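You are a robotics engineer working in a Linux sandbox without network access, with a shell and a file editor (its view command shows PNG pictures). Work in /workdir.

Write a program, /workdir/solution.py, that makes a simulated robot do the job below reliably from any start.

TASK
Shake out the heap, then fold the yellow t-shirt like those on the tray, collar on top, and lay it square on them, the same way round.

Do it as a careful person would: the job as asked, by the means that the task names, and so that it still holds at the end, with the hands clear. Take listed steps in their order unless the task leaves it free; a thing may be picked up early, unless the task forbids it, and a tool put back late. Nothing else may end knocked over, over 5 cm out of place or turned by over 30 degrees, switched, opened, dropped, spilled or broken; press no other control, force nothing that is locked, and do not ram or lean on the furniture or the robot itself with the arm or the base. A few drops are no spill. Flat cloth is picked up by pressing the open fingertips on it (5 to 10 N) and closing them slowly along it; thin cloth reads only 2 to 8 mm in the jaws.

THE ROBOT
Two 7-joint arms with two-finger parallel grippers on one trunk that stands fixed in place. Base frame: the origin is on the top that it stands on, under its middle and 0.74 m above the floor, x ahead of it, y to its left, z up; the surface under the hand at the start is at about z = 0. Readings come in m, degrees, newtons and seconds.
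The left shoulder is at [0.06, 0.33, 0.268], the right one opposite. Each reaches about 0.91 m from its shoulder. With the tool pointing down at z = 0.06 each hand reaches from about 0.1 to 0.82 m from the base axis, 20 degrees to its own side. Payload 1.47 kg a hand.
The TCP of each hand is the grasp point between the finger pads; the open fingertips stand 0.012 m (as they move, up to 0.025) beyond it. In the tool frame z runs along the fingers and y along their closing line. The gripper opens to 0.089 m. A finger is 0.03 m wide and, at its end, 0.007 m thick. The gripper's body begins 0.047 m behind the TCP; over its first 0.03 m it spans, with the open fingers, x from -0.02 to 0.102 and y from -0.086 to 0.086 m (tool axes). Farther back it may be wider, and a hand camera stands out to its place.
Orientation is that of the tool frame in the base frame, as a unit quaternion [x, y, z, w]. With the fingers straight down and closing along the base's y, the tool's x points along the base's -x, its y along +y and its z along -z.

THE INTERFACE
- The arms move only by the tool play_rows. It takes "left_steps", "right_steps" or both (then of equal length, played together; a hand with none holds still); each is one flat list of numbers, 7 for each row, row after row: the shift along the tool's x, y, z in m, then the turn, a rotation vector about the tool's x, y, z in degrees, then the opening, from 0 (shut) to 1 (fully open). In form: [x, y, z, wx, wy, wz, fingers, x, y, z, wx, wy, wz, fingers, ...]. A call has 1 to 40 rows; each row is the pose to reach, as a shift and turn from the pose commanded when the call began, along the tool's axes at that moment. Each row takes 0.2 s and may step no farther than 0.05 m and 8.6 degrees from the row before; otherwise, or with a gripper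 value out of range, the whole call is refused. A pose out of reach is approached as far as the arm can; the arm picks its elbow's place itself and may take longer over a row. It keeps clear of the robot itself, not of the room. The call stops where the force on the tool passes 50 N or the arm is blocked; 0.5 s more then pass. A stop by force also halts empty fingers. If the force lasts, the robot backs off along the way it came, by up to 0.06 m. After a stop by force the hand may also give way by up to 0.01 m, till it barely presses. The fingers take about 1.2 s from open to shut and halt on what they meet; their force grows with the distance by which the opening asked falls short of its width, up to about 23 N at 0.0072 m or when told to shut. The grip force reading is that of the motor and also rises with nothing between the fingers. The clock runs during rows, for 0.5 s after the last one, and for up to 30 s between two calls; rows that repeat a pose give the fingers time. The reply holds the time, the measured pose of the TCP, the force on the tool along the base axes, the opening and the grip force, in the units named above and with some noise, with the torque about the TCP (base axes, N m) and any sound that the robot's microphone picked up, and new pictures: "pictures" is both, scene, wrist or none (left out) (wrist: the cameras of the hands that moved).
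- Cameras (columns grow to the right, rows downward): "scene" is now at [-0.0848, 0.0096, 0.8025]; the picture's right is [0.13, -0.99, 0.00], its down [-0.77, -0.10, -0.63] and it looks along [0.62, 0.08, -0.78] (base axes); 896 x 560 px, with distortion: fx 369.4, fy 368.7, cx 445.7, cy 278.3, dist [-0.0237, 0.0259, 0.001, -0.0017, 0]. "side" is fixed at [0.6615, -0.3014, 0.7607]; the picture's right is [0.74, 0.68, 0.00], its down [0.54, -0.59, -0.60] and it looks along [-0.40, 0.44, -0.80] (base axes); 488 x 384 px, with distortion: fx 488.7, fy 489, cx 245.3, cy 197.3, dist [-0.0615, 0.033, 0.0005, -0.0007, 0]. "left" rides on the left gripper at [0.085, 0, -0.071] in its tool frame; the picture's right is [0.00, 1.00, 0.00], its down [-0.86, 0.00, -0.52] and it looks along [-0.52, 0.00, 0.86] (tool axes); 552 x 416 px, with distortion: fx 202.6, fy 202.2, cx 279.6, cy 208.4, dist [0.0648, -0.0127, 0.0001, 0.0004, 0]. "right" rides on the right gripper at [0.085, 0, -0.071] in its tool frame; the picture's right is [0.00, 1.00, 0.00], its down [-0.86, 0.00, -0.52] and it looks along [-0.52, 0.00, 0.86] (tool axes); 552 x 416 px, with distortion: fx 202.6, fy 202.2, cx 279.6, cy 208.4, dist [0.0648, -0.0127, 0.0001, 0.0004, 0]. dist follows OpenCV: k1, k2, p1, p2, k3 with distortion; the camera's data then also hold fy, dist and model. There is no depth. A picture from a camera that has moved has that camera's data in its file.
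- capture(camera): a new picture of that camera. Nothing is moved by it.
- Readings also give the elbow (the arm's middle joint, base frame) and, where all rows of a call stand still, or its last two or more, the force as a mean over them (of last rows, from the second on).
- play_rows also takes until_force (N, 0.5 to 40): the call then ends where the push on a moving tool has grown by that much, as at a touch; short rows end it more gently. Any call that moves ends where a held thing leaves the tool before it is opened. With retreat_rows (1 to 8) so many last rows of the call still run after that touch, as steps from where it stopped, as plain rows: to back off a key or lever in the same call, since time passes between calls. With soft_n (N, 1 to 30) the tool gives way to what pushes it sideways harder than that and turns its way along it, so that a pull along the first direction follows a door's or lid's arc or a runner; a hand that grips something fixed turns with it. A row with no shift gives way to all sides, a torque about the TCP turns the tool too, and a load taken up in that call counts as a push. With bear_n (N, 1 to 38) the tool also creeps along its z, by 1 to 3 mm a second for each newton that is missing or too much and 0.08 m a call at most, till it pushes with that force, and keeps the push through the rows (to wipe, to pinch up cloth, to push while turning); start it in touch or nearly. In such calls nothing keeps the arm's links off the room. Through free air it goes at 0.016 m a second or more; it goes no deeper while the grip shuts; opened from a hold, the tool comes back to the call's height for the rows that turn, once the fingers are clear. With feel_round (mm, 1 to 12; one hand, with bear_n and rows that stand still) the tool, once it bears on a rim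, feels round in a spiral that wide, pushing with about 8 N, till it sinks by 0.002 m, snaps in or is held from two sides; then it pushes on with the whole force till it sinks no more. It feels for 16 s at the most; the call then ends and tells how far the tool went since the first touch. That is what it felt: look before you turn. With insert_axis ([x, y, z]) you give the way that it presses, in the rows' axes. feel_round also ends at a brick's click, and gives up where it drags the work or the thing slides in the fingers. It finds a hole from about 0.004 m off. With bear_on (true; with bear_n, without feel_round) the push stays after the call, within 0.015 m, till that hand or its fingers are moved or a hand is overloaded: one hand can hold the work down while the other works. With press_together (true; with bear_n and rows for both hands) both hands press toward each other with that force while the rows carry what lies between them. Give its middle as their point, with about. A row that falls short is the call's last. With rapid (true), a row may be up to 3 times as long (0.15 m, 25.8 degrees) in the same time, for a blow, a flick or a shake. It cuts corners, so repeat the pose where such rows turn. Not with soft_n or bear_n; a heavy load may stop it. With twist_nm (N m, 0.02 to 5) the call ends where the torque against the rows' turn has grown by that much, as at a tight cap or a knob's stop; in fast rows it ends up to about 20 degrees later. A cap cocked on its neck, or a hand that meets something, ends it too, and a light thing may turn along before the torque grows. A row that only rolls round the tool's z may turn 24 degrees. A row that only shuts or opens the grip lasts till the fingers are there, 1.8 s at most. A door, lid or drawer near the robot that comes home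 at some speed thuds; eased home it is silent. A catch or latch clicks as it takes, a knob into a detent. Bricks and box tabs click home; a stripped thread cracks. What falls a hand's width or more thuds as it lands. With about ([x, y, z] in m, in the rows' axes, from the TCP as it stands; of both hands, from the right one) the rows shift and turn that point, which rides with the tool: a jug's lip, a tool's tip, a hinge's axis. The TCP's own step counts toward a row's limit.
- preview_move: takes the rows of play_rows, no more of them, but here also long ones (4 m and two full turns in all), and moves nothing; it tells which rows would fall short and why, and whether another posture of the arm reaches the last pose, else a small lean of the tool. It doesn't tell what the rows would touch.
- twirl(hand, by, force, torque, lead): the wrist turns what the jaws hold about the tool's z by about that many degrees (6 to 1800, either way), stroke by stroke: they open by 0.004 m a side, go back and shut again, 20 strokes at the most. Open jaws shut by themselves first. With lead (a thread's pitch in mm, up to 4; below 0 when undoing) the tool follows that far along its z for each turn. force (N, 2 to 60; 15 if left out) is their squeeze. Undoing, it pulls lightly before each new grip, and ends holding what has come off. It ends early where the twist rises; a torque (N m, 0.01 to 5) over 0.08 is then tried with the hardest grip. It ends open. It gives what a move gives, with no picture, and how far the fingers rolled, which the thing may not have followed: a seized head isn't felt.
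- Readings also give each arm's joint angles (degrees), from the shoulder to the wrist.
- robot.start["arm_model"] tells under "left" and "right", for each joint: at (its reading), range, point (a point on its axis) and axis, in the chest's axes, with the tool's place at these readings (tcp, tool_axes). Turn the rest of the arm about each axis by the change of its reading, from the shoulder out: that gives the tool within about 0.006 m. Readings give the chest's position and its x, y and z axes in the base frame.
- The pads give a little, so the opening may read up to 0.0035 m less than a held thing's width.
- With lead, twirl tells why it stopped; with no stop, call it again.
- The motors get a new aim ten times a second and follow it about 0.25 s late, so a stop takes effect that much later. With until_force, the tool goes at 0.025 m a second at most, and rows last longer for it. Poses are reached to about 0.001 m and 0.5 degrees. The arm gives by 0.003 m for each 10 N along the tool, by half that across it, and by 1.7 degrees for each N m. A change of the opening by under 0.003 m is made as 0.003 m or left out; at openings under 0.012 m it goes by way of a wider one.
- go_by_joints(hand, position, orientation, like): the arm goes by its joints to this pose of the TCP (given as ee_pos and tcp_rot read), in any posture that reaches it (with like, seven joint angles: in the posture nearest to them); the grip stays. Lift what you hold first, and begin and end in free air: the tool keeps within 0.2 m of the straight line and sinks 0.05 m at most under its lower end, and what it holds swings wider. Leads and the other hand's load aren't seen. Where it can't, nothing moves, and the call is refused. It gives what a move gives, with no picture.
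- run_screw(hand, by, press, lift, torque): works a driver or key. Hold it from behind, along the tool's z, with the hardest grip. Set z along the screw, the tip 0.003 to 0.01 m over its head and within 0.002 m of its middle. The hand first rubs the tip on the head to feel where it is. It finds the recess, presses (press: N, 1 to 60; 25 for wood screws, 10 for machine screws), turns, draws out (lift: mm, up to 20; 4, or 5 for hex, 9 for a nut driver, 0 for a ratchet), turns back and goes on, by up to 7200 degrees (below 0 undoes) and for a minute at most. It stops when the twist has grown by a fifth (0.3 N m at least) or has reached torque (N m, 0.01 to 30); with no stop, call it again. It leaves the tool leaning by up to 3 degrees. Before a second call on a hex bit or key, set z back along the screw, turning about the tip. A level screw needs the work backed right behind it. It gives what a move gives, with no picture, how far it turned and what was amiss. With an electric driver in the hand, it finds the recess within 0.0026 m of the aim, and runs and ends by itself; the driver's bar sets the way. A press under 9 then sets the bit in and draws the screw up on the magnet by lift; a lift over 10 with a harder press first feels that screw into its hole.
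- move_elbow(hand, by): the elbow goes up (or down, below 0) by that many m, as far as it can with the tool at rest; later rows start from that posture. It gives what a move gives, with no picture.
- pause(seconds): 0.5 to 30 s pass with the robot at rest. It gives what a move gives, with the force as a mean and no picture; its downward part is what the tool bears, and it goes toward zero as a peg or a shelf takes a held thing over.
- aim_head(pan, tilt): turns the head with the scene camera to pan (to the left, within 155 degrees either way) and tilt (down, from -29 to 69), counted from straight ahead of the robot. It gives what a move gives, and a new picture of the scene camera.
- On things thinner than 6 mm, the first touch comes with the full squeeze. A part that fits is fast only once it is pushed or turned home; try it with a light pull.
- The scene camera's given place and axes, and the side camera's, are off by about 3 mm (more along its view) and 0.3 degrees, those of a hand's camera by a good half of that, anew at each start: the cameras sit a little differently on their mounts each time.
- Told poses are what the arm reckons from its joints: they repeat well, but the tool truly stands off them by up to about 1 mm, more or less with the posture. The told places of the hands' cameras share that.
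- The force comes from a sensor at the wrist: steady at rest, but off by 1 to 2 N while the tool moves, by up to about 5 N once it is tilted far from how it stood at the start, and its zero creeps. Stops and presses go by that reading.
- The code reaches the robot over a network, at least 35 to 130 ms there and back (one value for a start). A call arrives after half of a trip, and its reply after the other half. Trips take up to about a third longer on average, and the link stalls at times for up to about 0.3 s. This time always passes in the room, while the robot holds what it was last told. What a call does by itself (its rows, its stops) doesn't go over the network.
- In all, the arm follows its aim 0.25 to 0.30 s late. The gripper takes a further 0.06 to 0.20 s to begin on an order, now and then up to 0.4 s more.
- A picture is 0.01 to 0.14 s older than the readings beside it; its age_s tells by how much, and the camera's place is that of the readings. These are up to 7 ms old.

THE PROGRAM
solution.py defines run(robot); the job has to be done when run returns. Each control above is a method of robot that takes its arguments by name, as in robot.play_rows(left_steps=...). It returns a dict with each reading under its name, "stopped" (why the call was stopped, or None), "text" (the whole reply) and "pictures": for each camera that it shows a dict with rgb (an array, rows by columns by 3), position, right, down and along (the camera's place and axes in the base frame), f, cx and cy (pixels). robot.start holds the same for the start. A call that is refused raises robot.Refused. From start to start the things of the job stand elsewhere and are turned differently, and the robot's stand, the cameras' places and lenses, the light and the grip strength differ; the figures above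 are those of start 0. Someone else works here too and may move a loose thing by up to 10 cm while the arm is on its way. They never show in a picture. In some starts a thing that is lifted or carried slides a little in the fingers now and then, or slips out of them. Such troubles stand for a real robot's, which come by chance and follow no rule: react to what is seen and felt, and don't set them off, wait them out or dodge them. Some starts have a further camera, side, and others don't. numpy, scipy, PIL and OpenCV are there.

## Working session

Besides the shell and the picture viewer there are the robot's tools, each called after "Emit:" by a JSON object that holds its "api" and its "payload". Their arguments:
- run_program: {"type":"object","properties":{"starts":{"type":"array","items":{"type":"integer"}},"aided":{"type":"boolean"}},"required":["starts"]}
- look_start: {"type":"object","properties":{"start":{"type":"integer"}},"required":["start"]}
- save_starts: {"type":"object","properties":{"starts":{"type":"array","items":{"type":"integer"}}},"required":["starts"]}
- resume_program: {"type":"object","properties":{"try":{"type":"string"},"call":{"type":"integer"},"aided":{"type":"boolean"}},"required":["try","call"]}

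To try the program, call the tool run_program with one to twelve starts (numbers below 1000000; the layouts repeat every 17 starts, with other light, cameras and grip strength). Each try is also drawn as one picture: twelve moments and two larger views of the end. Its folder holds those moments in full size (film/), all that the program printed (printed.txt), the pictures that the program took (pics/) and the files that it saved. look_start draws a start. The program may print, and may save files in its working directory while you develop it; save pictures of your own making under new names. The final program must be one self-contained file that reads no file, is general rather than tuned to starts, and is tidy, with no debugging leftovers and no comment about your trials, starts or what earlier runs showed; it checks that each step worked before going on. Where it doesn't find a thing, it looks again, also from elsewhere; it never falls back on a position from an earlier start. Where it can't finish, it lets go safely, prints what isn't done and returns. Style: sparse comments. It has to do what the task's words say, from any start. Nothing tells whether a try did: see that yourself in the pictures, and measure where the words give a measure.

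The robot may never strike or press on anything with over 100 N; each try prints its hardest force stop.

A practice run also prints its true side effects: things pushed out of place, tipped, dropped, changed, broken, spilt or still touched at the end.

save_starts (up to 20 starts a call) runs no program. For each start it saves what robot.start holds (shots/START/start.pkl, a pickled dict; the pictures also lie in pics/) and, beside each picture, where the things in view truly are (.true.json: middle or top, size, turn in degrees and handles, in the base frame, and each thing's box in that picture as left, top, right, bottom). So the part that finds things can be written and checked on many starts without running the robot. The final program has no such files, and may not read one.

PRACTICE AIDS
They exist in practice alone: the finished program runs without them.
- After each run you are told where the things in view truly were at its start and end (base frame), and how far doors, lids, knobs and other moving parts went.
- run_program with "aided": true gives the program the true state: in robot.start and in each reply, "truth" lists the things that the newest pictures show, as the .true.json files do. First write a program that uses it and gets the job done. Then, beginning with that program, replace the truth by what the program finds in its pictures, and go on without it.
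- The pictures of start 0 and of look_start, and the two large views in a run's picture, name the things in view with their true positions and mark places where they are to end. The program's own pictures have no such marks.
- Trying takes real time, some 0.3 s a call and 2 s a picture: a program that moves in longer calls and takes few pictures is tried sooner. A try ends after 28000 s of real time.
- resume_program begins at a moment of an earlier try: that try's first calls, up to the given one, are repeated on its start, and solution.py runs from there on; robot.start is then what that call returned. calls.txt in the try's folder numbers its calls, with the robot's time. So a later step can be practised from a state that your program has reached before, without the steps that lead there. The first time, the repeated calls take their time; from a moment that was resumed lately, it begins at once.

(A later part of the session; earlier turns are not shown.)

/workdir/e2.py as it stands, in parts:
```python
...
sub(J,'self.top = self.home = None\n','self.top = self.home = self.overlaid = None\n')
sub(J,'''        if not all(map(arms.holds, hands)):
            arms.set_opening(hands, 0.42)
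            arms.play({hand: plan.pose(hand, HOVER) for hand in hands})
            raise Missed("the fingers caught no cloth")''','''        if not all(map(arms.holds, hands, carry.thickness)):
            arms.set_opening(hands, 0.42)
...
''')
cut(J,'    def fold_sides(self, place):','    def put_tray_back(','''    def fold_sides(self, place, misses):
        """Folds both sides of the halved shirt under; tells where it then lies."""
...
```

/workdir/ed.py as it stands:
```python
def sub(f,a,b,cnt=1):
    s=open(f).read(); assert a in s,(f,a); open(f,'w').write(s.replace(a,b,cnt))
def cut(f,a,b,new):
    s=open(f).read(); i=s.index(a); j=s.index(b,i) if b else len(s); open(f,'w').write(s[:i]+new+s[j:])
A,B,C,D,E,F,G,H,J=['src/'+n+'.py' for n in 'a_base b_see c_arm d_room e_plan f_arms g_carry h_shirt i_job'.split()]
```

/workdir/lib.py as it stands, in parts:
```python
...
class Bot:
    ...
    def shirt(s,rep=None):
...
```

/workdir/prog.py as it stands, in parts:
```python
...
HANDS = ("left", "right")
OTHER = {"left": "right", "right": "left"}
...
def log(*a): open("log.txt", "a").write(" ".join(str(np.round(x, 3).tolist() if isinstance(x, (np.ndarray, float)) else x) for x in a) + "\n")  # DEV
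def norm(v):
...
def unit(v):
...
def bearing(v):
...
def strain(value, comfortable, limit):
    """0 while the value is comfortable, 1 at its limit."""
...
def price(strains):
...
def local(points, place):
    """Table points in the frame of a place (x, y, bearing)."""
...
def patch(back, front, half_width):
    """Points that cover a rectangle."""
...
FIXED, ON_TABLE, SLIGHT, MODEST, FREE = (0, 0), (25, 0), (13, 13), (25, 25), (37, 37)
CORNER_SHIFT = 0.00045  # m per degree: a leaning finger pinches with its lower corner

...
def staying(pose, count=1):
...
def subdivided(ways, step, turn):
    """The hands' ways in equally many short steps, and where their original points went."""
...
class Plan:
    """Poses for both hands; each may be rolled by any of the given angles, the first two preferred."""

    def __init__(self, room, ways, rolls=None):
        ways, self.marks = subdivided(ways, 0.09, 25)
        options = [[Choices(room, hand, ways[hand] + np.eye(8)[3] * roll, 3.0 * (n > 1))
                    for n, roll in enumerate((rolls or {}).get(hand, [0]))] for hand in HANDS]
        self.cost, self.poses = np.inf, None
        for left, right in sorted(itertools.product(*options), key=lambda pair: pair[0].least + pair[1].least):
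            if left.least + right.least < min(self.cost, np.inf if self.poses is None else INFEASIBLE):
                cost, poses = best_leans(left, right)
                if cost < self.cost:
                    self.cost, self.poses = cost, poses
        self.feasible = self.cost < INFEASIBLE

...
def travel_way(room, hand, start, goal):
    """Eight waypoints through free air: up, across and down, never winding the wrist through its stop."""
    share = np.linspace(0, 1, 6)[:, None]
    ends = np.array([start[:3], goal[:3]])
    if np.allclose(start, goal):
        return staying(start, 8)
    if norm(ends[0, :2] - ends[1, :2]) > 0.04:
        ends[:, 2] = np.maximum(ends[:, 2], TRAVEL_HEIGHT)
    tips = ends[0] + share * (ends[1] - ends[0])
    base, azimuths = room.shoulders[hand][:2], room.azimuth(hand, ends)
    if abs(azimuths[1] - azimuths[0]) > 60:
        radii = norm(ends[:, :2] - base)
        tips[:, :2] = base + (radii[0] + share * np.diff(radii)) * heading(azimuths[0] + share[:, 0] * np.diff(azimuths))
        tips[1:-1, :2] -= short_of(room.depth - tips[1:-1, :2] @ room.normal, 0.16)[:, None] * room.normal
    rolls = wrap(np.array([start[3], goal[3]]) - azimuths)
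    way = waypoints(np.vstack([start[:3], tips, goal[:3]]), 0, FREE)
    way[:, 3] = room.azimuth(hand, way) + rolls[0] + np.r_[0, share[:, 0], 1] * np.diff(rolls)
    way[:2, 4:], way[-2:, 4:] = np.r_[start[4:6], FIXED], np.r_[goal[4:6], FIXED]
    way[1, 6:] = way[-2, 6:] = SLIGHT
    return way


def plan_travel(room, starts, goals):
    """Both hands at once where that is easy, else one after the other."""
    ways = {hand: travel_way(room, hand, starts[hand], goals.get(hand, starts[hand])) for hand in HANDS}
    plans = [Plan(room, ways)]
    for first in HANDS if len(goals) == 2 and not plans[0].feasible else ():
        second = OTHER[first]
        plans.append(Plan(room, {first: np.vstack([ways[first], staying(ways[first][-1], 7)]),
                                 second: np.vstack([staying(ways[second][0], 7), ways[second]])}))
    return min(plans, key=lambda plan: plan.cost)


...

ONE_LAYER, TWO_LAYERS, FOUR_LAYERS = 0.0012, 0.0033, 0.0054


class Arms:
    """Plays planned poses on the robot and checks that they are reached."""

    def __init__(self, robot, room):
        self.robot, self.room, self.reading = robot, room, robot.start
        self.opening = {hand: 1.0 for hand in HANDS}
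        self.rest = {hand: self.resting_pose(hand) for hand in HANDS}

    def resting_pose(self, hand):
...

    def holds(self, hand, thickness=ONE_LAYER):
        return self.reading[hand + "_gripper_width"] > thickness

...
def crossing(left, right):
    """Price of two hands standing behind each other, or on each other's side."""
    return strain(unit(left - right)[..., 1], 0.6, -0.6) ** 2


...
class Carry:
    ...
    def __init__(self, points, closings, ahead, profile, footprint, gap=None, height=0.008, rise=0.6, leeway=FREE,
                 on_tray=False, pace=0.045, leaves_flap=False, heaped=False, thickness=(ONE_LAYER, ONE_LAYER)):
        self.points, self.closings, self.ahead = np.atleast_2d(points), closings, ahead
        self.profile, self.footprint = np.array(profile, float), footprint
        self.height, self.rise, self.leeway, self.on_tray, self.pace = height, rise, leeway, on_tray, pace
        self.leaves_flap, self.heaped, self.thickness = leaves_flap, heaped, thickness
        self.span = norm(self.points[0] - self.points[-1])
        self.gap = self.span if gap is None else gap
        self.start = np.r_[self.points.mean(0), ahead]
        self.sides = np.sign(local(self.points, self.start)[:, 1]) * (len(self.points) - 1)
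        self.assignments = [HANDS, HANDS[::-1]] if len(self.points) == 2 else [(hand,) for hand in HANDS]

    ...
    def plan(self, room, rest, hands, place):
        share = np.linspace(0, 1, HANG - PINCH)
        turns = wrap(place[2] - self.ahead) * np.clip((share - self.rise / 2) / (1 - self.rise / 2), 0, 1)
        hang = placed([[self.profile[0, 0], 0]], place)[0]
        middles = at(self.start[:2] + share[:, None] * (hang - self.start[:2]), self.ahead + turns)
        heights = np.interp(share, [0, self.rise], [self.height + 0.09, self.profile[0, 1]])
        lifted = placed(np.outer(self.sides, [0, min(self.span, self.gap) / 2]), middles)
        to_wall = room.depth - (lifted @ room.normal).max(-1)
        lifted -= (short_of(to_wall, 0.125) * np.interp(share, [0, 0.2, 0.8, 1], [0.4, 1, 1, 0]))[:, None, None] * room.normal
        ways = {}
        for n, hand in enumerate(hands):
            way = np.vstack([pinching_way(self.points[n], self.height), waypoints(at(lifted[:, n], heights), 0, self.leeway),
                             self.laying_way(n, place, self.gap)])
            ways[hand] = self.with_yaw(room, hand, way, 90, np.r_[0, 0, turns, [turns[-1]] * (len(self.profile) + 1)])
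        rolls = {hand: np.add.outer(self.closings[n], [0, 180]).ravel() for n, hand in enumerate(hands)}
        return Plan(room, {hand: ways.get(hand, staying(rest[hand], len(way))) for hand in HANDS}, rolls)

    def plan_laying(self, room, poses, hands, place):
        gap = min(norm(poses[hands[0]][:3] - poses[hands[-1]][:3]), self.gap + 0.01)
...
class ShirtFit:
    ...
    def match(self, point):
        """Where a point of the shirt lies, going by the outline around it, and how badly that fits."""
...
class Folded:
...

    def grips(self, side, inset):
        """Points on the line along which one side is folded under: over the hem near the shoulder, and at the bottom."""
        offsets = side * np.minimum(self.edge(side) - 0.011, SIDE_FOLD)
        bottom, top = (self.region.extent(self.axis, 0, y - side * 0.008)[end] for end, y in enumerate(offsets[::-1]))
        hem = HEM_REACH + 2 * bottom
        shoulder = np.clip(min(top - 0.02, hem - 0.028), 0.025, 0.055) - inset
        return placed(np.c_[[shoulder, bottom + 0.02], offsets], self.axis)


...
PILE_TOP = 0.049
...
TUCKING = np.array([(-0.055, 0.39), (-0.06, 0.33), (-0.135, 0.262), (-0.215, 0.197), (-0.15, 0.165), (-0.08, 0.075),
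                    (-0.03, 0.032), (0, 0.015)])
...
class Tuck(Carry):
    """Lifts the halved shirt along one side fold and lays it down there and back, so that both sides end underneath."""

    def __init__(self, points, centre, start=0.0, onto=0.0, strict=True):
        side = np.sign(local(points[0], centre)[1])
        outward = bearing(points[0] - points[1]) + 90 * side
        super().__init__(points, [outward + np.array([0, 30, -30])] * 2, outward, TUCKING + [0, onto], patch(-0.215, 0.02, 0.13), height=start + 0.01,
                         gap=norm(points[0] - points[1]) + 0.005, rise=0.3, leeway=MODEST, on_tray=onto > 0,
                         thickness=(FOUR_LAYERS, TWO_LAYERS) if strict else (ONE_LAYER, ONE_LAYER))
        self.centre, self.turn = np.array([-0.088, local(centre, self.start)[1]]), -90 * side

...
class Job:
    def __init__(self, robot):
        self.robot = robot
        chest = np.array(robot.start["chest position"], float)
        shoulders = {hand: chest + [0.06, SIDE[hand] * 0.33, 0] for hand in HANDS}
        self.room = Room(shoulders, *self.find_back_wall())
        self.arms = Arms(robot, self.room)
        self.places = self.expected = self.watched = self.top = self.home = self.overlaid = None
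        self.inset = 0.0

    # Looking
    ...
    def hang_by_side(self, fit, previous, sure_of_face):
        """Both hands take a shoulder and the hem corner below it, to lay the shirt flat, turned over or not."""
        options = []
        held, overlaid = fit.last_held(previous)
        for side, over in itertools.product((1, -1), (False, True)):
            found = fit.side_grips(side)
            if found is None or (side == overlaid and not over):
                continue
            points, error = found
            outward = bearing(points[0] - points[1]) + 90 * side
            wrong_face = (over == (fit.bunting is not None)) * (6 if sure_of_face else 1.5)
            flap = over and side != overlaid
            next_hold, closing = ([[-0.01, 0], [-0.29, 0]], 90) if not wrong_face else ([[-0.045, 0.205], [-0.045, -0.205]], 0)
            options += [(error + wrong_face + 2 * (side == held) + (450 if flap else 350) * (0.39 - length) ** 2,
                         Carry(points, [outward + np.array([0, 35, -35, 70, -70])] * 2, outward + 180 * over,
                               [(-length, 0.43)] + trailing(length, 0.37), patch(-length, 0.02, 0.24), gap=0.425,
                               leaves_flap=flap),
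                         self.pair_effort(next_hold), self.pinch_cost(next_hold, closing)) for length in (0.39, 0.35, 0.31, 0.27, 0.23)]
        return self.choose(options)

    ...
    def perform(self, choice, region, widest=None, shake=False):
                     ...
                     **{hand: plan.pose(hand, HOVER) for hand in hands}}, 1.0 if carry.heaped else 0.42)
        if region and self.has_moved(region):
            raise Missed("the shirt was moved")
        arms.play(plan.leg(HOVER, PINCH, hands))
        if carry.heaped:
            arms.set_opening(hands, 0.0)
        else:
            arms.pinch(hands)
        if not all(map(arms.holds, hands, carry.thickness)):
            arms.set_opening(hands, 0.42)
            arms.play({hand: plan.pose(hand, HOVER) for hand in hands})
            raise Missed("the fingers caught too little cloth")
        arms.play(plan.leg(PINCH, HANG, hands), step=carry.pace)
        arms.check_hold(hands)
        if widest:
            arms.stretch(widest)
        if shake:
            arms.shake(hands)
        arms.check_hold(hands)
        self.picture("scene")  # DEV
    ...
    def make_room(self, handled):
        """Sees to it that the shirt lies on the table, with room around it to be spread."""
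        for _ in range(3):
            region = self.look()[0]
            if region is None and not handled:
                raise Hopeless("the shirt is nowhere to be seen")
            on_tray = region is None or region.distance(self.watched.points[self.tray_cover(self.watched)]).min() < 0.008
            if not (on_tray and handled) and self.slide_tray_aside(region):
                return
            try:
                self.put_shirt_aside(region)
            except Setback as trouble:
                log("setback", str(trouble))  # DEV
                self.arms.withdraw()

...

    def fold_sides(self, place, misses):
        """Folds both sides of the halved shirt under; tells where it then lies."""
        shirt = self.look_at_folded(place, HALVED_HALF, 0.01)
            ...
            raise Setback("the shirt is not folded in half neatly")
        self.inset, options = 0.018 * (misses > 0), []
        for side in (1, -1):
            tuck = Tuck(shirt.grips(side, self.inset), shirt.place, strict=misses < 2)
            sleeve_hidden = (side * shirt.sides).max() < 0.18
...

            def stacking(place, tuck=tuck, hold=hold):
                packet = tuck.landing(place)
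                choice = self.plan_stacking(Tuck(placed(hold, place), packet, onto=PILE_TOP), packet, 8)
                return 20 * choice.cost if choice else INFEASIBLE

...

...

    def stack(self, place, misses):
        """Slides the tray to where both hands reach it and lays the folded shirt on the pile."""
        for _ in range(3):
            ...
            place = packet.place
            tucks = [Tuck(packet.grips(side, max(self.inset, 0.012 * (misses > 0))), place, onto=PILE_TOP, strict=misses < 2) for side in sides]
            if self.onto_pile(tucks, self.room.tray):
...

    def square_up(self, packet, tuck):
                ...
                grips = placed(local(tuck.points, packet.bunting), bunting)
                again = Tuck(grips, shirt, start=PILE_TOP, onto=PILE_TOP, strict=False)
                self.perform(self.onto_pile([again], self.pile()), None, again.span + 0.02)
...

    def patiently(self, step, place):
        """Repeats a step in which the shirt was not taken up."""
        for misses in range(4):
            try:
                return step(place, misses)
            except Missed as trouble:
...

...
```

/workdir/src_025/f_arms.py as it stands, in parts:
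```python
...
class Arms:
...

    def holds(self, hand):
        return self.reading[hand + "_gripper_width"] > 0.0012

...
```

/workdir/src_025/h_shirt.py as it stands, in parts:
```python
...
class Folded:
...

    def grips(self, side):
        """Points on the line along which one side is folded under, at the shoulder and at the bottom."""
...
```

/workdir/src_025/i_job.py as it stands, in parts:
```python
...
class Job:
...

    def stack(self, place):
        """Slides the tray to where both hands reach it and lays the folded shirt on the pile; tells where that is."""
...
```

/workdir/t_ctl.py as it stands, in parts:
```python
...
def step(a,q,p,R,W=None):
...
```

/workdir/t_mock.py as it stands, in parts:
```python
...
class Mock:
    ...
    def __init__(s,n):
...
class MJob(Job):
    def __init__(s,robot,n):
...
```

```bash
cd /workdir && python3 - <<'E'
import glob,re,numpy as np
R=[]
for d in sorted(glob.glob('runs/02[3-6]_start*')):
    try: L=open(d+'/log.txt').read().split('\n')
    except: continue
    for i,l in enumerate(L):
        m=re.match(r'carry (\(.*?\)) from (\[\[.*?\]\]) to (\[.*?\]) travel (\S+) cost (\S+) (\S+)',l)
        if m and len(eval(m.group(1)))==2:
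            h=eval(m.group(1)); p=np.array(eval(m.group(2))); v=p[h.index('left')]-p[h.index('right')]; v/=np.linalg.norm(v)
            nxt=[]
            for x in L[i+1:]:
                if x.startswith(('cloth','carry')): break
                nxt.append(x)
            bad=any(x.startswith('short') and 1 for x in nxt) and any('force' in x and 'stopped' in x and 'as much' not in x or 'blocked' in x for x in nxt)
            tr=[float(x.split()[1]) for x in nxt if x.startswith('  travel')][:1]
            R.append((round(v[1],2),float(m.group(4)),float(m.group(5)),float(m.group(6)),tr[0] if tr else -1,bad,d[5:]))
seen=set()
print(len(R))
for r in sorted(set(R)):
    if r[0]<0.2 or r[5] or r[3]>25 or r[4]>3:
        k=(round(r[0],1),r[1],r[5],r[6])
        if k not in seen: seen.add(k); print(r)
E
```

```text
272
(np.float64(-0.77), -0.31, 12.461, 38.002, 8.7, True, '026_start25')
(np.float64(-0.56), -0.39, 4.375, 8.881, 1.5, False, '026_start11')
(np.float64(-0.5), -0.055, 3.334, 17.479, 4.8, True, '026_start22')
(np.float64(-0.3), -0.35, 4.529, 8.267, 0.0, False, '026_start13')
(np.float64(-0.29), -0.39, 3.571, 10.787, 0.5, False, '026_start14')
(np.float64(-0.16), -0.24, 6.366, 16.121, 2.1, False, '025_start9')
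(np.float64(-0.06), -0.144, 1.337, 7.212, 1.4, False, '026_start22')
(np.float64(-0.02), -0.39, 4.535, 10.748, 0.8, False, '026_start13')
(np.float64(-0.01), -0.35, 3.739, 8.206, 1.1, False, '026_start13')
(np.float64(-0.01), -0.144, 1.249, 4.335, 0.5, False, '026_start22')
(np.float64(-0.01), -0.144, 1.273, 7.788, 1.5, False, '025_start22')
(np.float64(0.01), -0.144, 1.577, 8.03, 2.8, False, '025_start25')
(np.float64(0.05), -0.39, 2.77, 1.625, 0.1, False, '025_start6')
(np.float64(0.07), -0.39, 2.831, 1.354, 0.1, False, '026_start15')
(np.float64(0.09), -0.39, 3.184, 6.611, 0.4, False, '026_start13')
(np.float64(0.11), -0.39, 3.774, 1.078, 0.0, False, '026_start11')
(np.float64(0.16), -0.144, 0.981, 4.469, 0.8, False, '026_start22')
(np.float64(0.67), -0.055, 0.991, 8.649, 1.5, True, '026_start14')
(np.float64(0.69), -0.08, 2.817, 28.214, 2.9, False, '025_start22')
(np.float64(0.82), -0.3, 5.77, 23.907, 3.2, False, '025_start33')
(np.float64(0.83), -0.3, 7.087, 25.98, 1.7, False, '025_start25')
(np.float64(1.0), -0.3, 3.289, 13.715, 3.3, False, '025_start33')
```

```bash
cd /workdir && ls shots | head -3; python3 -c "
import json,glob
f=sorted(glob.glob('shots/0/**/*.true.json',recursive=True)); 
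for x in f[:3]:
    print(x); print(json.dumps(json.load(open(x)))[:1500])
"; grep -n -B3 -A3 "stopped" runs/026_start14/log.txt | grep -v "as much" | cut -c1-230 | grep -B4 -A3 "50 N\|passed" | head -30; ls runs/026_start7/pics | tail -12
```

```text
0
1
10
shots/0/pics/000_left.true.json
{"time_s": 0.0, "things": [{"name": "yellow t-shirt", "centre": [0.56, 0.013, 0.038], "corners": [[0.438, -0.003, 0.009], [0.644, -0.041, 0.007], [0.684, 0.031, 0.007], [0.471, 0.084, 0.009]], "top_z": 0.135, "own_corners": [[0.63, 0.061, 0.002], [0.575, -0.01, 0.002], [0.48, 0.076, 0.001], [0.653, -0.003, 0.001]], "lies_open": 0.17, "neck": [0.454, -0.002, 0.001], "box": [111, 161, 219, 281]}]}
shots/0/pics/000_right.true.json
{"time_s": 0.0, "things": [{"name": "yellow t-shirt", "centre": [0.56, 0.013, 0.038], "corners": [[0.438, -0.003, 0.009], [0.644, -0.041, 0.007], [0.684, 0.031, 0.007], [0.471, 0.084, 0.009]], "top_z": 0.135, "own_corners": [[0.63, 0.061, 0.002], [0.575, -0.01, 0.002], [0.48, 0.076, 0.001], [0.653, -0.003, 0.001]], "lies_open": 0.17, "neck": [0.454, -0.002, 0.001], "box": [311, 173, 387, 266]}]}
shots/0/pics/000_scene.true.json
{"time_s": 0.0, "things": [{"name": "yellow t-shirt", "centre": [0.56, 0.013, 0.038], "corners": [[0.438, -0.003, 0.009], [0.644, -0.041, 0.007], [0.684, 0.031, 0.007], [0.471, 0.084, 0.009]], "top_z": 0.135, "own_corners": [[0.63, 0.061, 0.002], [0.575, -0.01, 0.002], [0.48, 0.076, 0.001], [0.653, -0.003, 0.001]], "lies_open": 0.17, "neck": [0.454, -0.002, 0.001], "box": [439, 242, 502, 315]}]}
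--
472-    r 569.0 [0.323, -0.496, 0.11] [-56, 15, 10] F [0.4, -0.5, -1.2] w 0.0223 [-42, -27, -1, 161, 25, 44, -4] 
473-  picture right [('yellow', [[0.524, -0.362, 0.051], [0.521, -0.4, 0.051], [0.426, -0.386, 0.068], [0.44, -0.403, 0.051]], [0.529, -0.333, 0.055], 0.28, 0.091, [0.427, -0.412, 0.062], None), ('folded', None, None, None, None, 
474-rim [0.442, -0.415, 34.805] [-0.005, -0.001] [-0.023000000044703484, 0.6620000004768372, -0.05900000035762787, 0.9679999947547913]
475:    r 571.2 [0.324, -0.498, 0.03] [-55, 16, 10] F [0.3, -1.7, 0.1] w 0.0223 [-34, -10, -6, 163, 40, 27, -20] stopped in row 4 (right hand): the force on the tool passed its limit at 50 N (the reading
476-    r 572.4 [0.322, -0.497, 0.03] [-56, 15, 10] F [0.4, -0.5, -1.4] w 0.0000 [-34, -10, -5, 164, 39, 27, -19] 
477-    r 573.9 [0.322, -0.497, 0.031] [-56, 15, 10] F [0.3, -1.0, -0.9] w 0.0220 [-34, -10, -5, 164, 39, 27, -19] 
478-    r 575.1 [0.322, -0.496, 0.14] [-56, 16, 10] F [0.3, -0.1, -1.4] w 0.0220 [-42, -31, -3, 159, 22, 50, -2] 
387_right.json
387_right.png
394_right.json
394_right.png
396_right.json
396_right.png
398_right.json
398_right.png
400_right.json
400_right.png
403_scene.json
403_scene.png
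```

```bash
cd /workdir && python3 -c "
import cv2,numpy as np,glob
f=sorted(glob.glob('runs/026_start7/pics/*.png'))[-9:-3]
print(f)
I=[cv2.imread(x) for x in f]
g=[x for x in sorted(glob.glob('runs/026_start14/pics/*.png'))][-8:-2]; print(g)
I+=[cv2.imread(x) for x in g]
I=[cv2.resize(i,(552,416)) for i in I]
cv2.imwrite('pics/t.png',np.vstack([np.hstack(I[k:k+3]) for k in (0,3,6,9)]))
"; python3 -c "
import json,glob
for x in sorted(glob.glob('/workdir/shots/*/pics/*.true.json')):
    t=[t for t in json.load(open(x))['things'] if 'tray' in t['name'] or 'folded' in t['name']]
    if len(t)>1: print(t); break
"; sed -n 475p runs/026_start14/log.txt
```

```text
['runs/026_start7/pics/377_right.png', 'runs/026_start7/pics/379_right.png', 'runs/026_start7/pics/385_right.png', 'runs/026_start7/pics/387_right.png', 'runs/026_start7/pics/394_right.png', 'runs/026_start7/pics/396_right.png']
['runs/026_start14/pics/250_right.png', 'runs/026_start14/pics/256_right.png', 'runs/026_start14/pics/258_right.png', 'runs/026_start14/pics/262_right.png', 'runs/026_start14/pics/267_right.png', 'runs/026_start14/pics/269_right.png']
[{'name': 'folded yellow t-shirt', 'centre': [0.137, -0.548, 0.039], 'size': [0.215, 0.244, 0.021], 'yaw': -87.0, 'tilt': 0, 'foot_top_z': [0.029, 0.049]}, {'name': 'folded yellow t-shirt', 'centre': [0.147, -0.541, 0.018], 'size': [0.215, 0.244, 0.021], 'yaw': -89.0, 'tilt': 0, 'foot_top_z': [0.006, 0.03], 'box': [-5, 6, 5, 40]}]
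    r 571.2 [0.324, -0.498, 0.03] [-55, 16, 10] F [0.3, -1.7, 0.1] w 0.0223 [-34, -10, -6, 163, 40, 27, -20] stopped in row 4 (right hand): the force on the tool passed its limit at 50 N (the reading
```

View /workdir/pics/t.png

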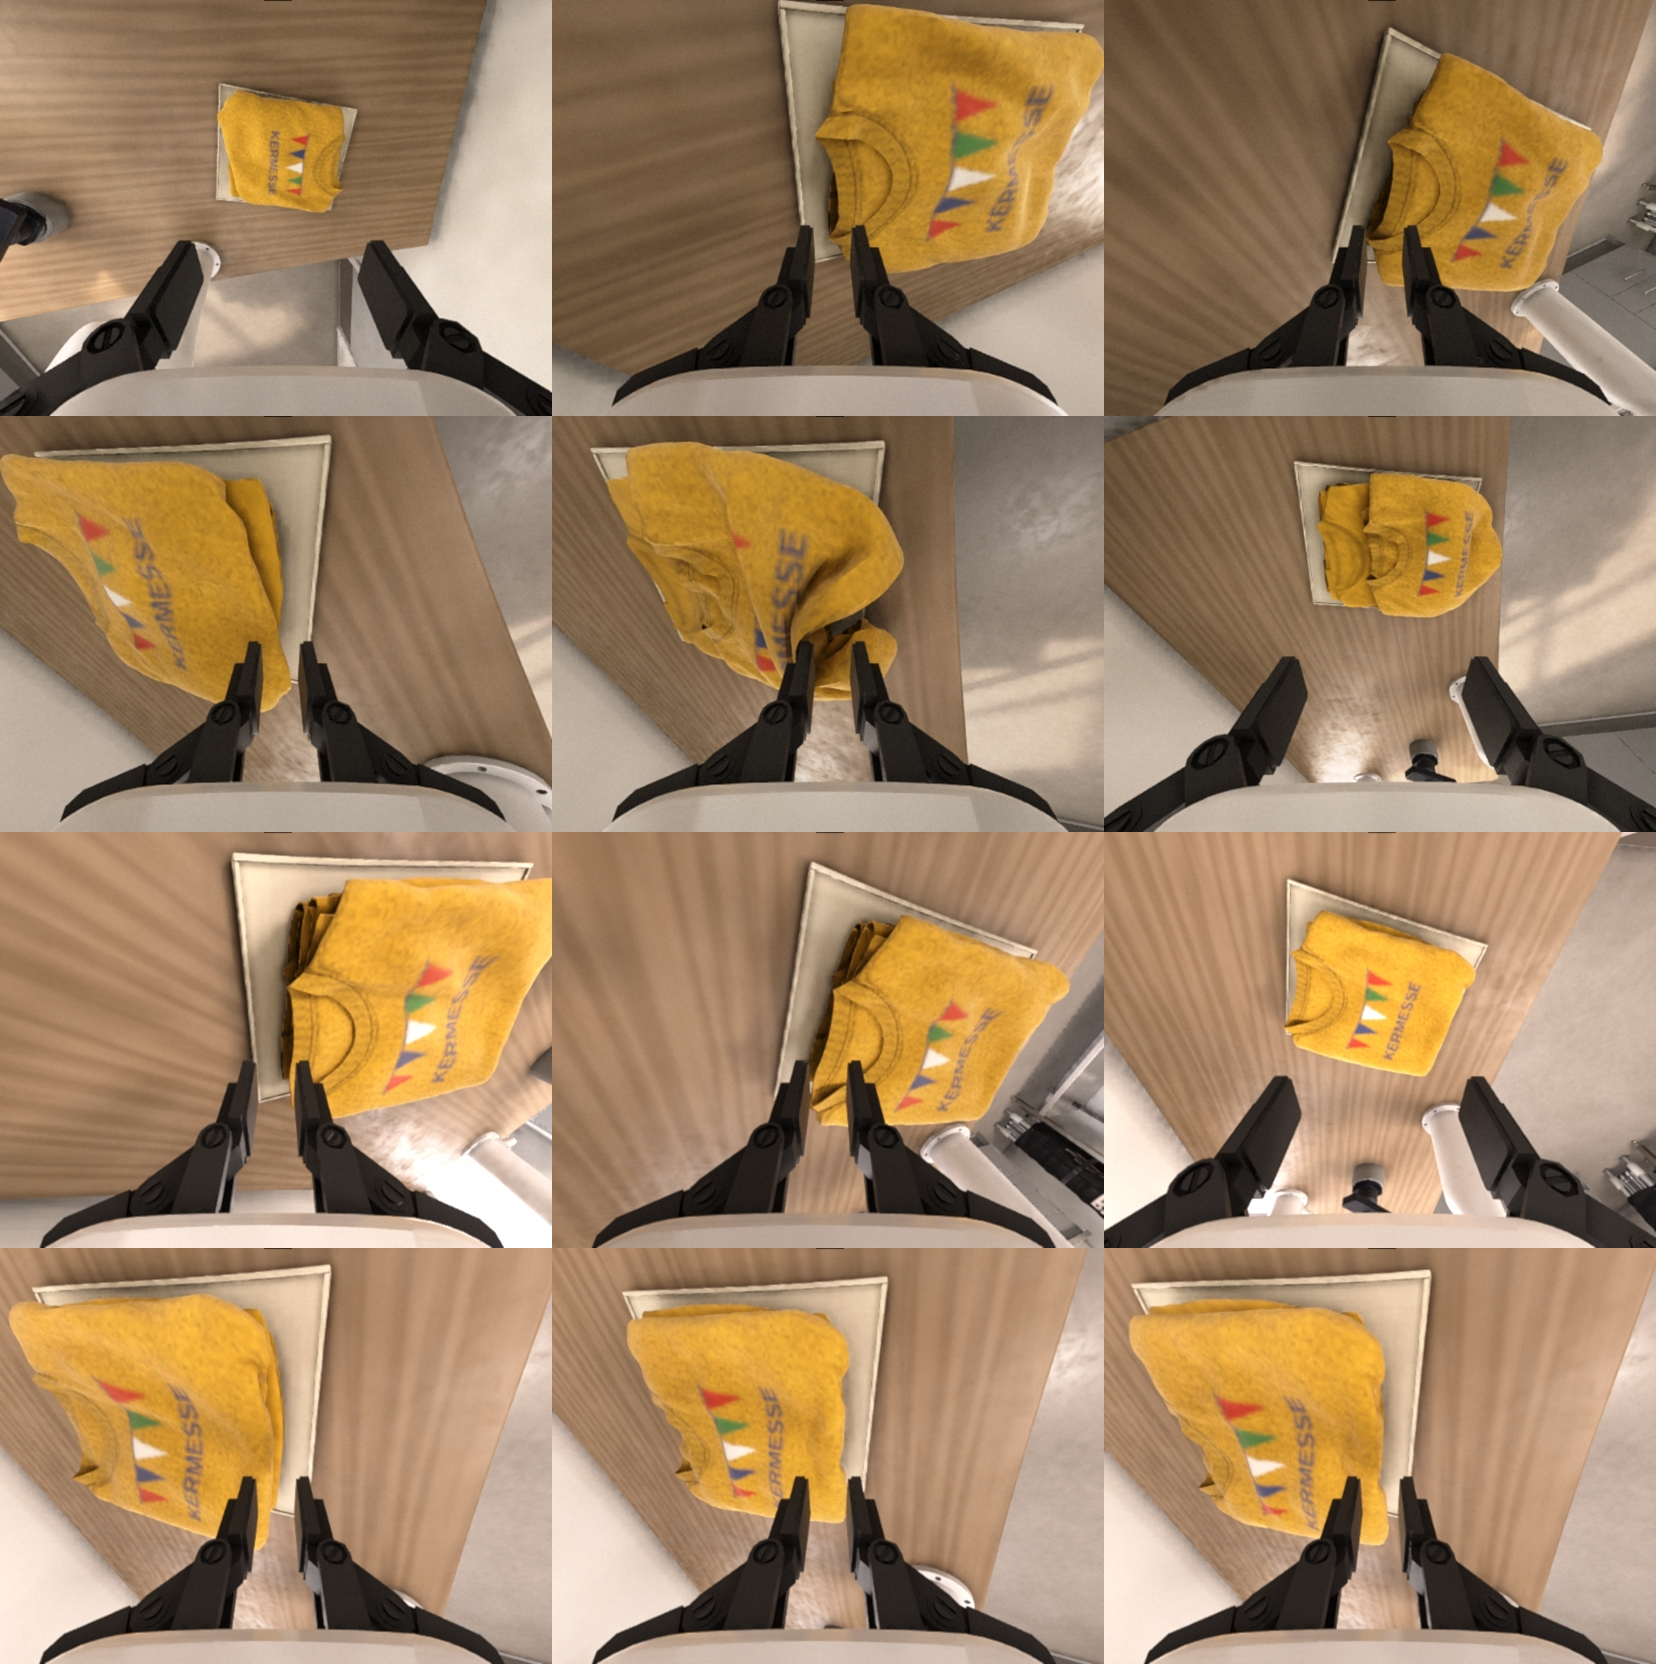

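```bash
cd /workdir && cp -r src src_026 && python3 - <<'E'
from ed import *
# no thickness check
sub(F,"ONE_LAYER, TWO_LAYERS, FOUR_LAYERS = 0.0012, 0.0033, 0.0054\n\n\nclass Arms","class Arms")
sub(F,"""    def holds(self, hand, thickness=ONE_LAYER):
        return self.reading[hand + "_gripper_width"] > thickness""","""    def holds(self, hand):
        return self.reading[hand + "_gripper_width"] > 0.0012""")
sub(G,"leaves_flap=False, heaped=False, thickness=(ONE_LAYER, ONE_LAYER)):","leaves_flap=False, heaped=False, reluctance=3):")
sub(G,"self.leaves_flap, self.heaped, self.thickness = leaves_flap, heaped, thickness","self.leaves_flap, self.heaped, self.reluctance = leaves_flap, heaped, reluctance")
sub(G,"for hand in HANDS}, rolls)\n\n    def plan_laying","for hand in HANDS}, rolls, self.reluctance)\n\n    def plan_laying")
sub(E,"def __init__(self, room, ways, rolls=None):\n        ways, self.marks = subdivided(ways, 0.09, 25)","def __init__(self, room, ways, rolls=None, reluctance=3, spacing=(0.09, 25)):\n        ways, self.marks = subdivided(ways, *spacing)")
sub(E,"3.0 * (n > 1))","reluctance * (n > 1))")
cut(J,"    def __init__(self, points, centre, start=0.0","        self.centre, self.turn",'''    def __init__(self, points, centre, start=0.0, onto=0.0):
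        side = np.sign(local(points[0], centre)[1])
        outward = bearing(points[0] - points[1]) + 90 * side
        super().__init__(points, [outward + np.array([0, 25, -25])] * 2, outward, TUCKING + [0, onto],
                         patch(-0.215, 0.02, 0.13), height=start + 0.01, gap=norm(points[0] - points[1]) + 0.005,
                         rise=0.3, leeway=MODEST, on_tray=onto > 0, reluctance=60)
''')
sub(J,"        self.inset = 0.0\n","")
sub(J,"if not all(map(arms.holds, hands, carry.thickness)):","if not all(map(arms.holds, hands)):")
sub(J,"the fingers caught too little cloth","the fingers caught no cloth")
sub(J,"self.inset, options = 0.018 * (misses > 0), []","options = []")
sub(J,"Tuck(shirt.grips(side, self.inset), shirt.place, strict=misses < 2)","Tuck(shirt.grips(side), shirt.place)")
sub(J,"[Tuck(packet.grips(side, max(self.inset, 0.012 * (misses > 0))), place, onto=PILE_TOP, strict=misses < 2) for side in sides]","[Tuck(packet.grips(side), place, onto=PILE_TOP) for side in sides]")
sub(J,", onto=PILE_TOP, strict=False)",", onto=PILE_TOP)")
sub(J,"def fold_sides(self, place, misses)","def fold_sides(self, place)")
sub(J,"def stack(self, place, misses)","def stack(self, place)")
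sub(J,"        for misses in range(4):\n            try:\n                return step(place, misses)","        for _ in range(3):\n            try:\n                return step(place)")
sub(H,"def grips(self, side, inset)","def grips(self, side)")
sub(H,"0.025, 0.055) - inset","0.035, 0.055)")
# no crossed arms
sub(G,"return strain(unit(left - right)[..., 1], 0.6, -0.6) ** 2","return price(strain(unit(left - right)[..., 1], 0.6, -0.35))")
# travel
sub(E,"rolls[0] + np.r_[0, share[:, 0], 1] * np.diff(rolls)","rolls[0] + np.array([0, 0, 0.1, 0.37, 0.63, 0.9, 1, 1]) * np.diff(rolls)")
cut(E,"    plans = [Plan(room, ways)]","    return min(plans",'''    plans = [Plan(room, ways, spacing=FINE)]
    for first in HANDS if len(goals) == 2 and plans[0].cost > 3 else ():
        second = OTHER[first]
        plans.append(Plan(room, {first: np.vstack([ways[first], staying(ways[first][-1], 7)]),
                                 second: np.vstack([staying(ways[second][0], 7), ways[second]])}, spacing=FINE))
''')
sub(E,"CORNER_SHIFT =","COARSE, FINE = (0.09, 25), (0.04, 12)\nCORNER_SHIFT =")
sub(E,"spacing=(0.09, 25)","spacing=COARSE")
E
cat t_col.py; cat t_mock.py
```

```text
from prog import *
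sh={h:np.array([0.06,SIDE[h]*0.33,0.268]) for h in HANDS}
for depth,l,r,gl,gr in ((0.525,[0.306,0.099,0.172,-10,25,12],[0.377,0.041,0.174,160,-2,16],None,None),(0.575,[0.335,0.092,0.157,-158,-9,6],[0.25,0.033,0.17,-12,23,-8],None,None)):
    room=Room(sh,0,depth); L,R=room.posture('left',np.array([l])).links,room.posture('right',np.array([r])).links
    d=norm(L[0][:,None]-R[0])-LINK_RADII[:,None]-LINK_RADII
    print(arm_gap(L,R),np.unravel_index(d.argmin(),d.shape),np.sort(d.ravel())[:5].round(3))
import sys,pickle,json,time,glob,numpy as np,cv2
import prog
from prog import *
prog.ROUNDS=12; prog.ATTEMPTS=1
VERB=len(sys.argv)>2
def lg(*a):
    if VERB and a[0]!='   ' and a[0]!='  travel': print(*[np.round(x,3).tolist() if isinstance(x,(np.ndarray,float)) else x for x in a])
    if a[0]=='  travel' and a[1]>=100: print('   BAD TRAVEL',a[1])
    if a[0] in('setback','NOT DONE'): print('   ',*a)
prog.log=lg
import re
TR={int(f.split('start')[1].split('/')[0])%17:np.array(eval(re.search(r'^tray (\[.*?\])',open(f).read(),re.M).group(1))) for f in glob.glob('runs/021*/log.txt')}
class Mock:
    class Refused(Exception): pass
    def __init__(s,n):
        s.start=pickle.load(open(f'shots/{n}/start.pkl','rb')); s.r=dict(s.start); s.r['stopped']=None; s.r['text']=''; s.room=None
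    def sync(s,h):
        s.r[h+'_joint angles']=s.job.room.posture(h,s.job.arms.__class__.pose(type('A',(),{'frame':lambda self,h:(np.array(s.r[h+'_ee_pos']),Rotation.from_quat(s.r[h+'_tcp_rot']))})(),h)).joints.tolist()
    def play_rows(s,**k):
        s.r=dict(s.r)
        for h in HANDS:
            if h+'_steps' in k:
                rows=np.reshape(k[h+'_steps'],(-1,7)); assert len(rows)<=40
                f=3 if k.get('rapid') else 1
                d=np.diff(np.vstack([np.zeros(7),rows]),axis=0)
                R=Rotation.from_rotvec(np.vstack([[0,0,0],rows[:,3:6]]),degrees=True)
                ang=np.degrees((R[:-1].inv()*R[1:]).magnitude())
                if norm(d[:,:3]).max()>0.05*f or ang.max()>8.6*f: print('   REFUSE',norm(d[:,:3]).max(),ang.max())
                r=Rotation.from_quat(s.r[h+'_tcp_rot'])
                s.r[h+'_ee_pos']=np.array(s.r[h+'_ee_pos'])+r.apply(rows[-1,:3]); s.r[h+'_tcp_rot']=(r*R[-1]).as_quat()
                s.r[h+'_gripper_width']=max(rows[-1,6]*0.089,float(os.environ.get("W",0.006))); s.sync(h); n=len(rows)
        s.r['t']+=0.2*n+0.6
        return s.r
    def go_by_joints(s,hand,position,orientation,like):
        s.r=dict(s.r); s.r[hand+'_ee_pos']=position; s.r[hand+'_tcp_rot']=orientation; s.sync(hand); s.r['t']+=3; return s.r
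    def aim_head(s,**k): return s.start
def region(polys):
    m=np.zeros((700,700),np.uint8); o=np.array([-0.4,-0.9]); c=0.0025
    for p in polys: cv2.fillPoly(m,[((p-o)/c).round().astype(np.int32)],1)
    return Region(m>0,o,c)
def rect(a,b,w): return np.array([[a,-w],[b,-w],[b,w],[a,w]])
class MJob(Job):
    def __init__(s,robot,n):
        Job.__init__(s,robot); robot.job=s; s.rng=np.random.default_rng(n)
        T=[t for f in glob.glob(f'shots/*/pics/*.true.json') if int(f.split('/')[1])%17==n%17 for t in json.load(open(f))['things']]
        h=[t for t in T if t['name'].startswith('yellow')][0]; p=[t for t in T if t['name'].startswith('folded')]
        p=p or [{'centre':[0.0,-0.6] if n%17 in (1,4,5,8,16) else [0.42,-0.48],'yaw':-90 if n%17 in (1,4,5,8,16) else -40}]
        s.tr=np.r_[np.mean([t['centre'][:2] for t in p],0),wrap(np.mean([t['yaw'] for t in p])+90)]
        if n%17 not in(1,4,5,8,16) and not 0<s.tr[2]<90: s.tr[2]=wrap(s.tr[2]+180)
        s.seen=(region([placed(rect(-0.07,0.07,0.09),np.r_[h['centre'][:2],s.room.facing])]),None); s.room.tray=s.tr; s.room.tray=TR.get(n%17,s.tr); s.room.front=s.room.depth-0.78; s.room.right_end=0.94 if s.room.facing>20 else 0.87; s.stage=[]
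    def look_at_tray(s,guess,height=0):
        s.close_look(at(placed(TRAY_CORNERS,s.room.tray),0.02)); s.top=np.zeros(3); return True
    def draw(s,ch,reg):
        im=np.full((330,420,3),255,np.uint8); px=lambda p:np.round(np.c_[(0.55-np.atleast_2d(p)[:,1])/0.0035,(0.85-np.atleast_2d(p)[:,0])/0.0035]).astype(np.int32)
        r=s.room; cv2.polylines(im,[px(r.depth*r.normal+np.outer([-2,2],r.rightward))],0,(0,0,0),2)
        for c in r.shoulders.values(): cv2.circle(im,px(c[:2])[0],17,(150,150,150),-1)
        cv2.circle(im,px(np.array([0.,0]))[0],14,(50,50,50),-1)
        cv2.fillPoly(im,[px(placed(rect(-.15,.15,.1225),r.tray))],(200,200,200)); cv2.fillPoly(im,[px(reg.outline)],(0,200,240))
        if ch:
            for h,p in zip(ch.hands,ch.carry.points):
                col=(255,0,0) if h=='left' else (0,0,255); cv2.circle(im,px(p)[0],4,col,-1); cv2.polylines(im,[px(ch.plan.poses[h][:,:2])],0,col,1)
            cv2.putText(im,f'{ch.cost:.1f}',(5,20),0,0.6,(0,0,0),1)
        s.ims=getattr(s,'ims',[])+[im]
    def check_rim(s,h,e): pass
    def make_room(s,handled): s.slide_tray_aside(s.look()[0])
    def square_up(s,*a): pass
    def picture(s,c): return None
    def has_moved(s,r): return False
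    def look(s): s.arms.park(); return s.seen
    def look_at_folded(s,place,half,height): s.close_look(at(outline(half+0.02,place),height)); return Folded(*s.seen)
    def perform(s,ch,reg,*a,**k):
        s.draw(ch,reg)
        Job.perform(s,ch,reg,*a,**k); c,p=ch.carry,ch.place; L=-c.profile[0,0]
        s.stage.append(f"{''.join(h[0] for h in ch.hands)}:{L:.2f}{'f' if c.leaves_flap else ''}/{ch.cost:.1f}")
        if len(ch.hands)==1: s.seen=(region([placed(rect(-L,0.015,0.05),p)]),None)
        elif c.gap==0.54:
            m=s.rng.choice([1,-1]); A=np.array([-0.365,0.16*m]); u=s.rng.random(); B=(np.array([0.09,-0.06])*u+(1-u)*np.array([-0.04,-0.225]))*[1,m]
            an=bearing(B-A)+s.rng.choice([90,-90]); rot=p[2]-an
            sh=np.r_[p[:2]-turned((A+B)/2,rot),rot,an,(A-FLAT.centre)@heading(an)+0.012]
            pts=folded(FLAT.points[::3],sh); m=np.zeros((700,700),np.uint8); q=((pts-[-0.4,-0.9])/0.0025).round().astype(int); m[q[:,1],q[:,0]]=1
            s.seen=(Region(cv2.morphologyEx(m,cv2.MORPH_CLOSE,np.ones((5,5)))>0,np.array([-0.4,-0.9]),0.0025),sh[:3] if s.rng.random()<0.5 else None)
        elif c.gap==0.425 and len(c.profile)==4:
            side=c.sides[0]; pl=np.r_[placed([[-0.148,side*0.16]],p)[0],p[2]+90*side]
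            pol=placed(SHIRT,pl); loc=local(pol,p); loc[:,0]=np.maximum(loc[:,0],-L-0.03)
            loc[:,0]=np.minimum(loc[:,0],0.0); over=dot(heading(c.ahead),c.start[:2]-reg.centre)<0; s.seen=(region([placed(loc,p)]),pl if (s.seen[1] is None)==over else None)
        elif isinstance(c,Tuck):
            pl=c.landing(p); s.seen=(region([placed(rect(-0.122,0.122,0.105),pl)]),np.r_[placed([[0.018,0]],pl)[0],pl[2]])
        else:
            pl=p+[0,0,180]; s.seen=(region([placed(rect(-0.122,0.122,0.17),pl),placed(rect(-0.06,0.05,0.2),pl)]),np.r_[placed([[0.018,0]],pl)[0],pl[2]])
_pt=prog.plan_travel
def pt(room,starts,goals):
    p=_pt(room,starts,goals)
    if not p.feasible:
        import os; pickle.dump((room.facing,room.depth,room.right_end,starts,goals),open(f'/tmp/bad_{len(glob.glob("/tmp/bad_*"))}.pkl','wb'))
    return p
prog.plan_travel=pt
import os
_f=prog.find_table_edge
prog.find_table_edge=lambda p,f,d:_f(p,f,d) if len(f)>1 else (0,0,0)
prog.find_tray=lambda pic,g:(g,np.ones(4))
for n in eval(sys.argv[1]):
    t=time.time(); r=Mock(n); j=MJob(r,n)
    for step in (j.work,j.put_tray_back,j.arms.park):
        try: step()
        except (Hopeless,Setback) as e: print('   NOT DONE',e)
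    pickle.dump(j.ims,open(f'/tmp/ims_{n}.pkl','wb'))
    print(n,'tray',j.tr.round(2),' '.join(j.stage),'sim',round(r.r['t']),'cpu',round(time.time()-t),flush=True)
```

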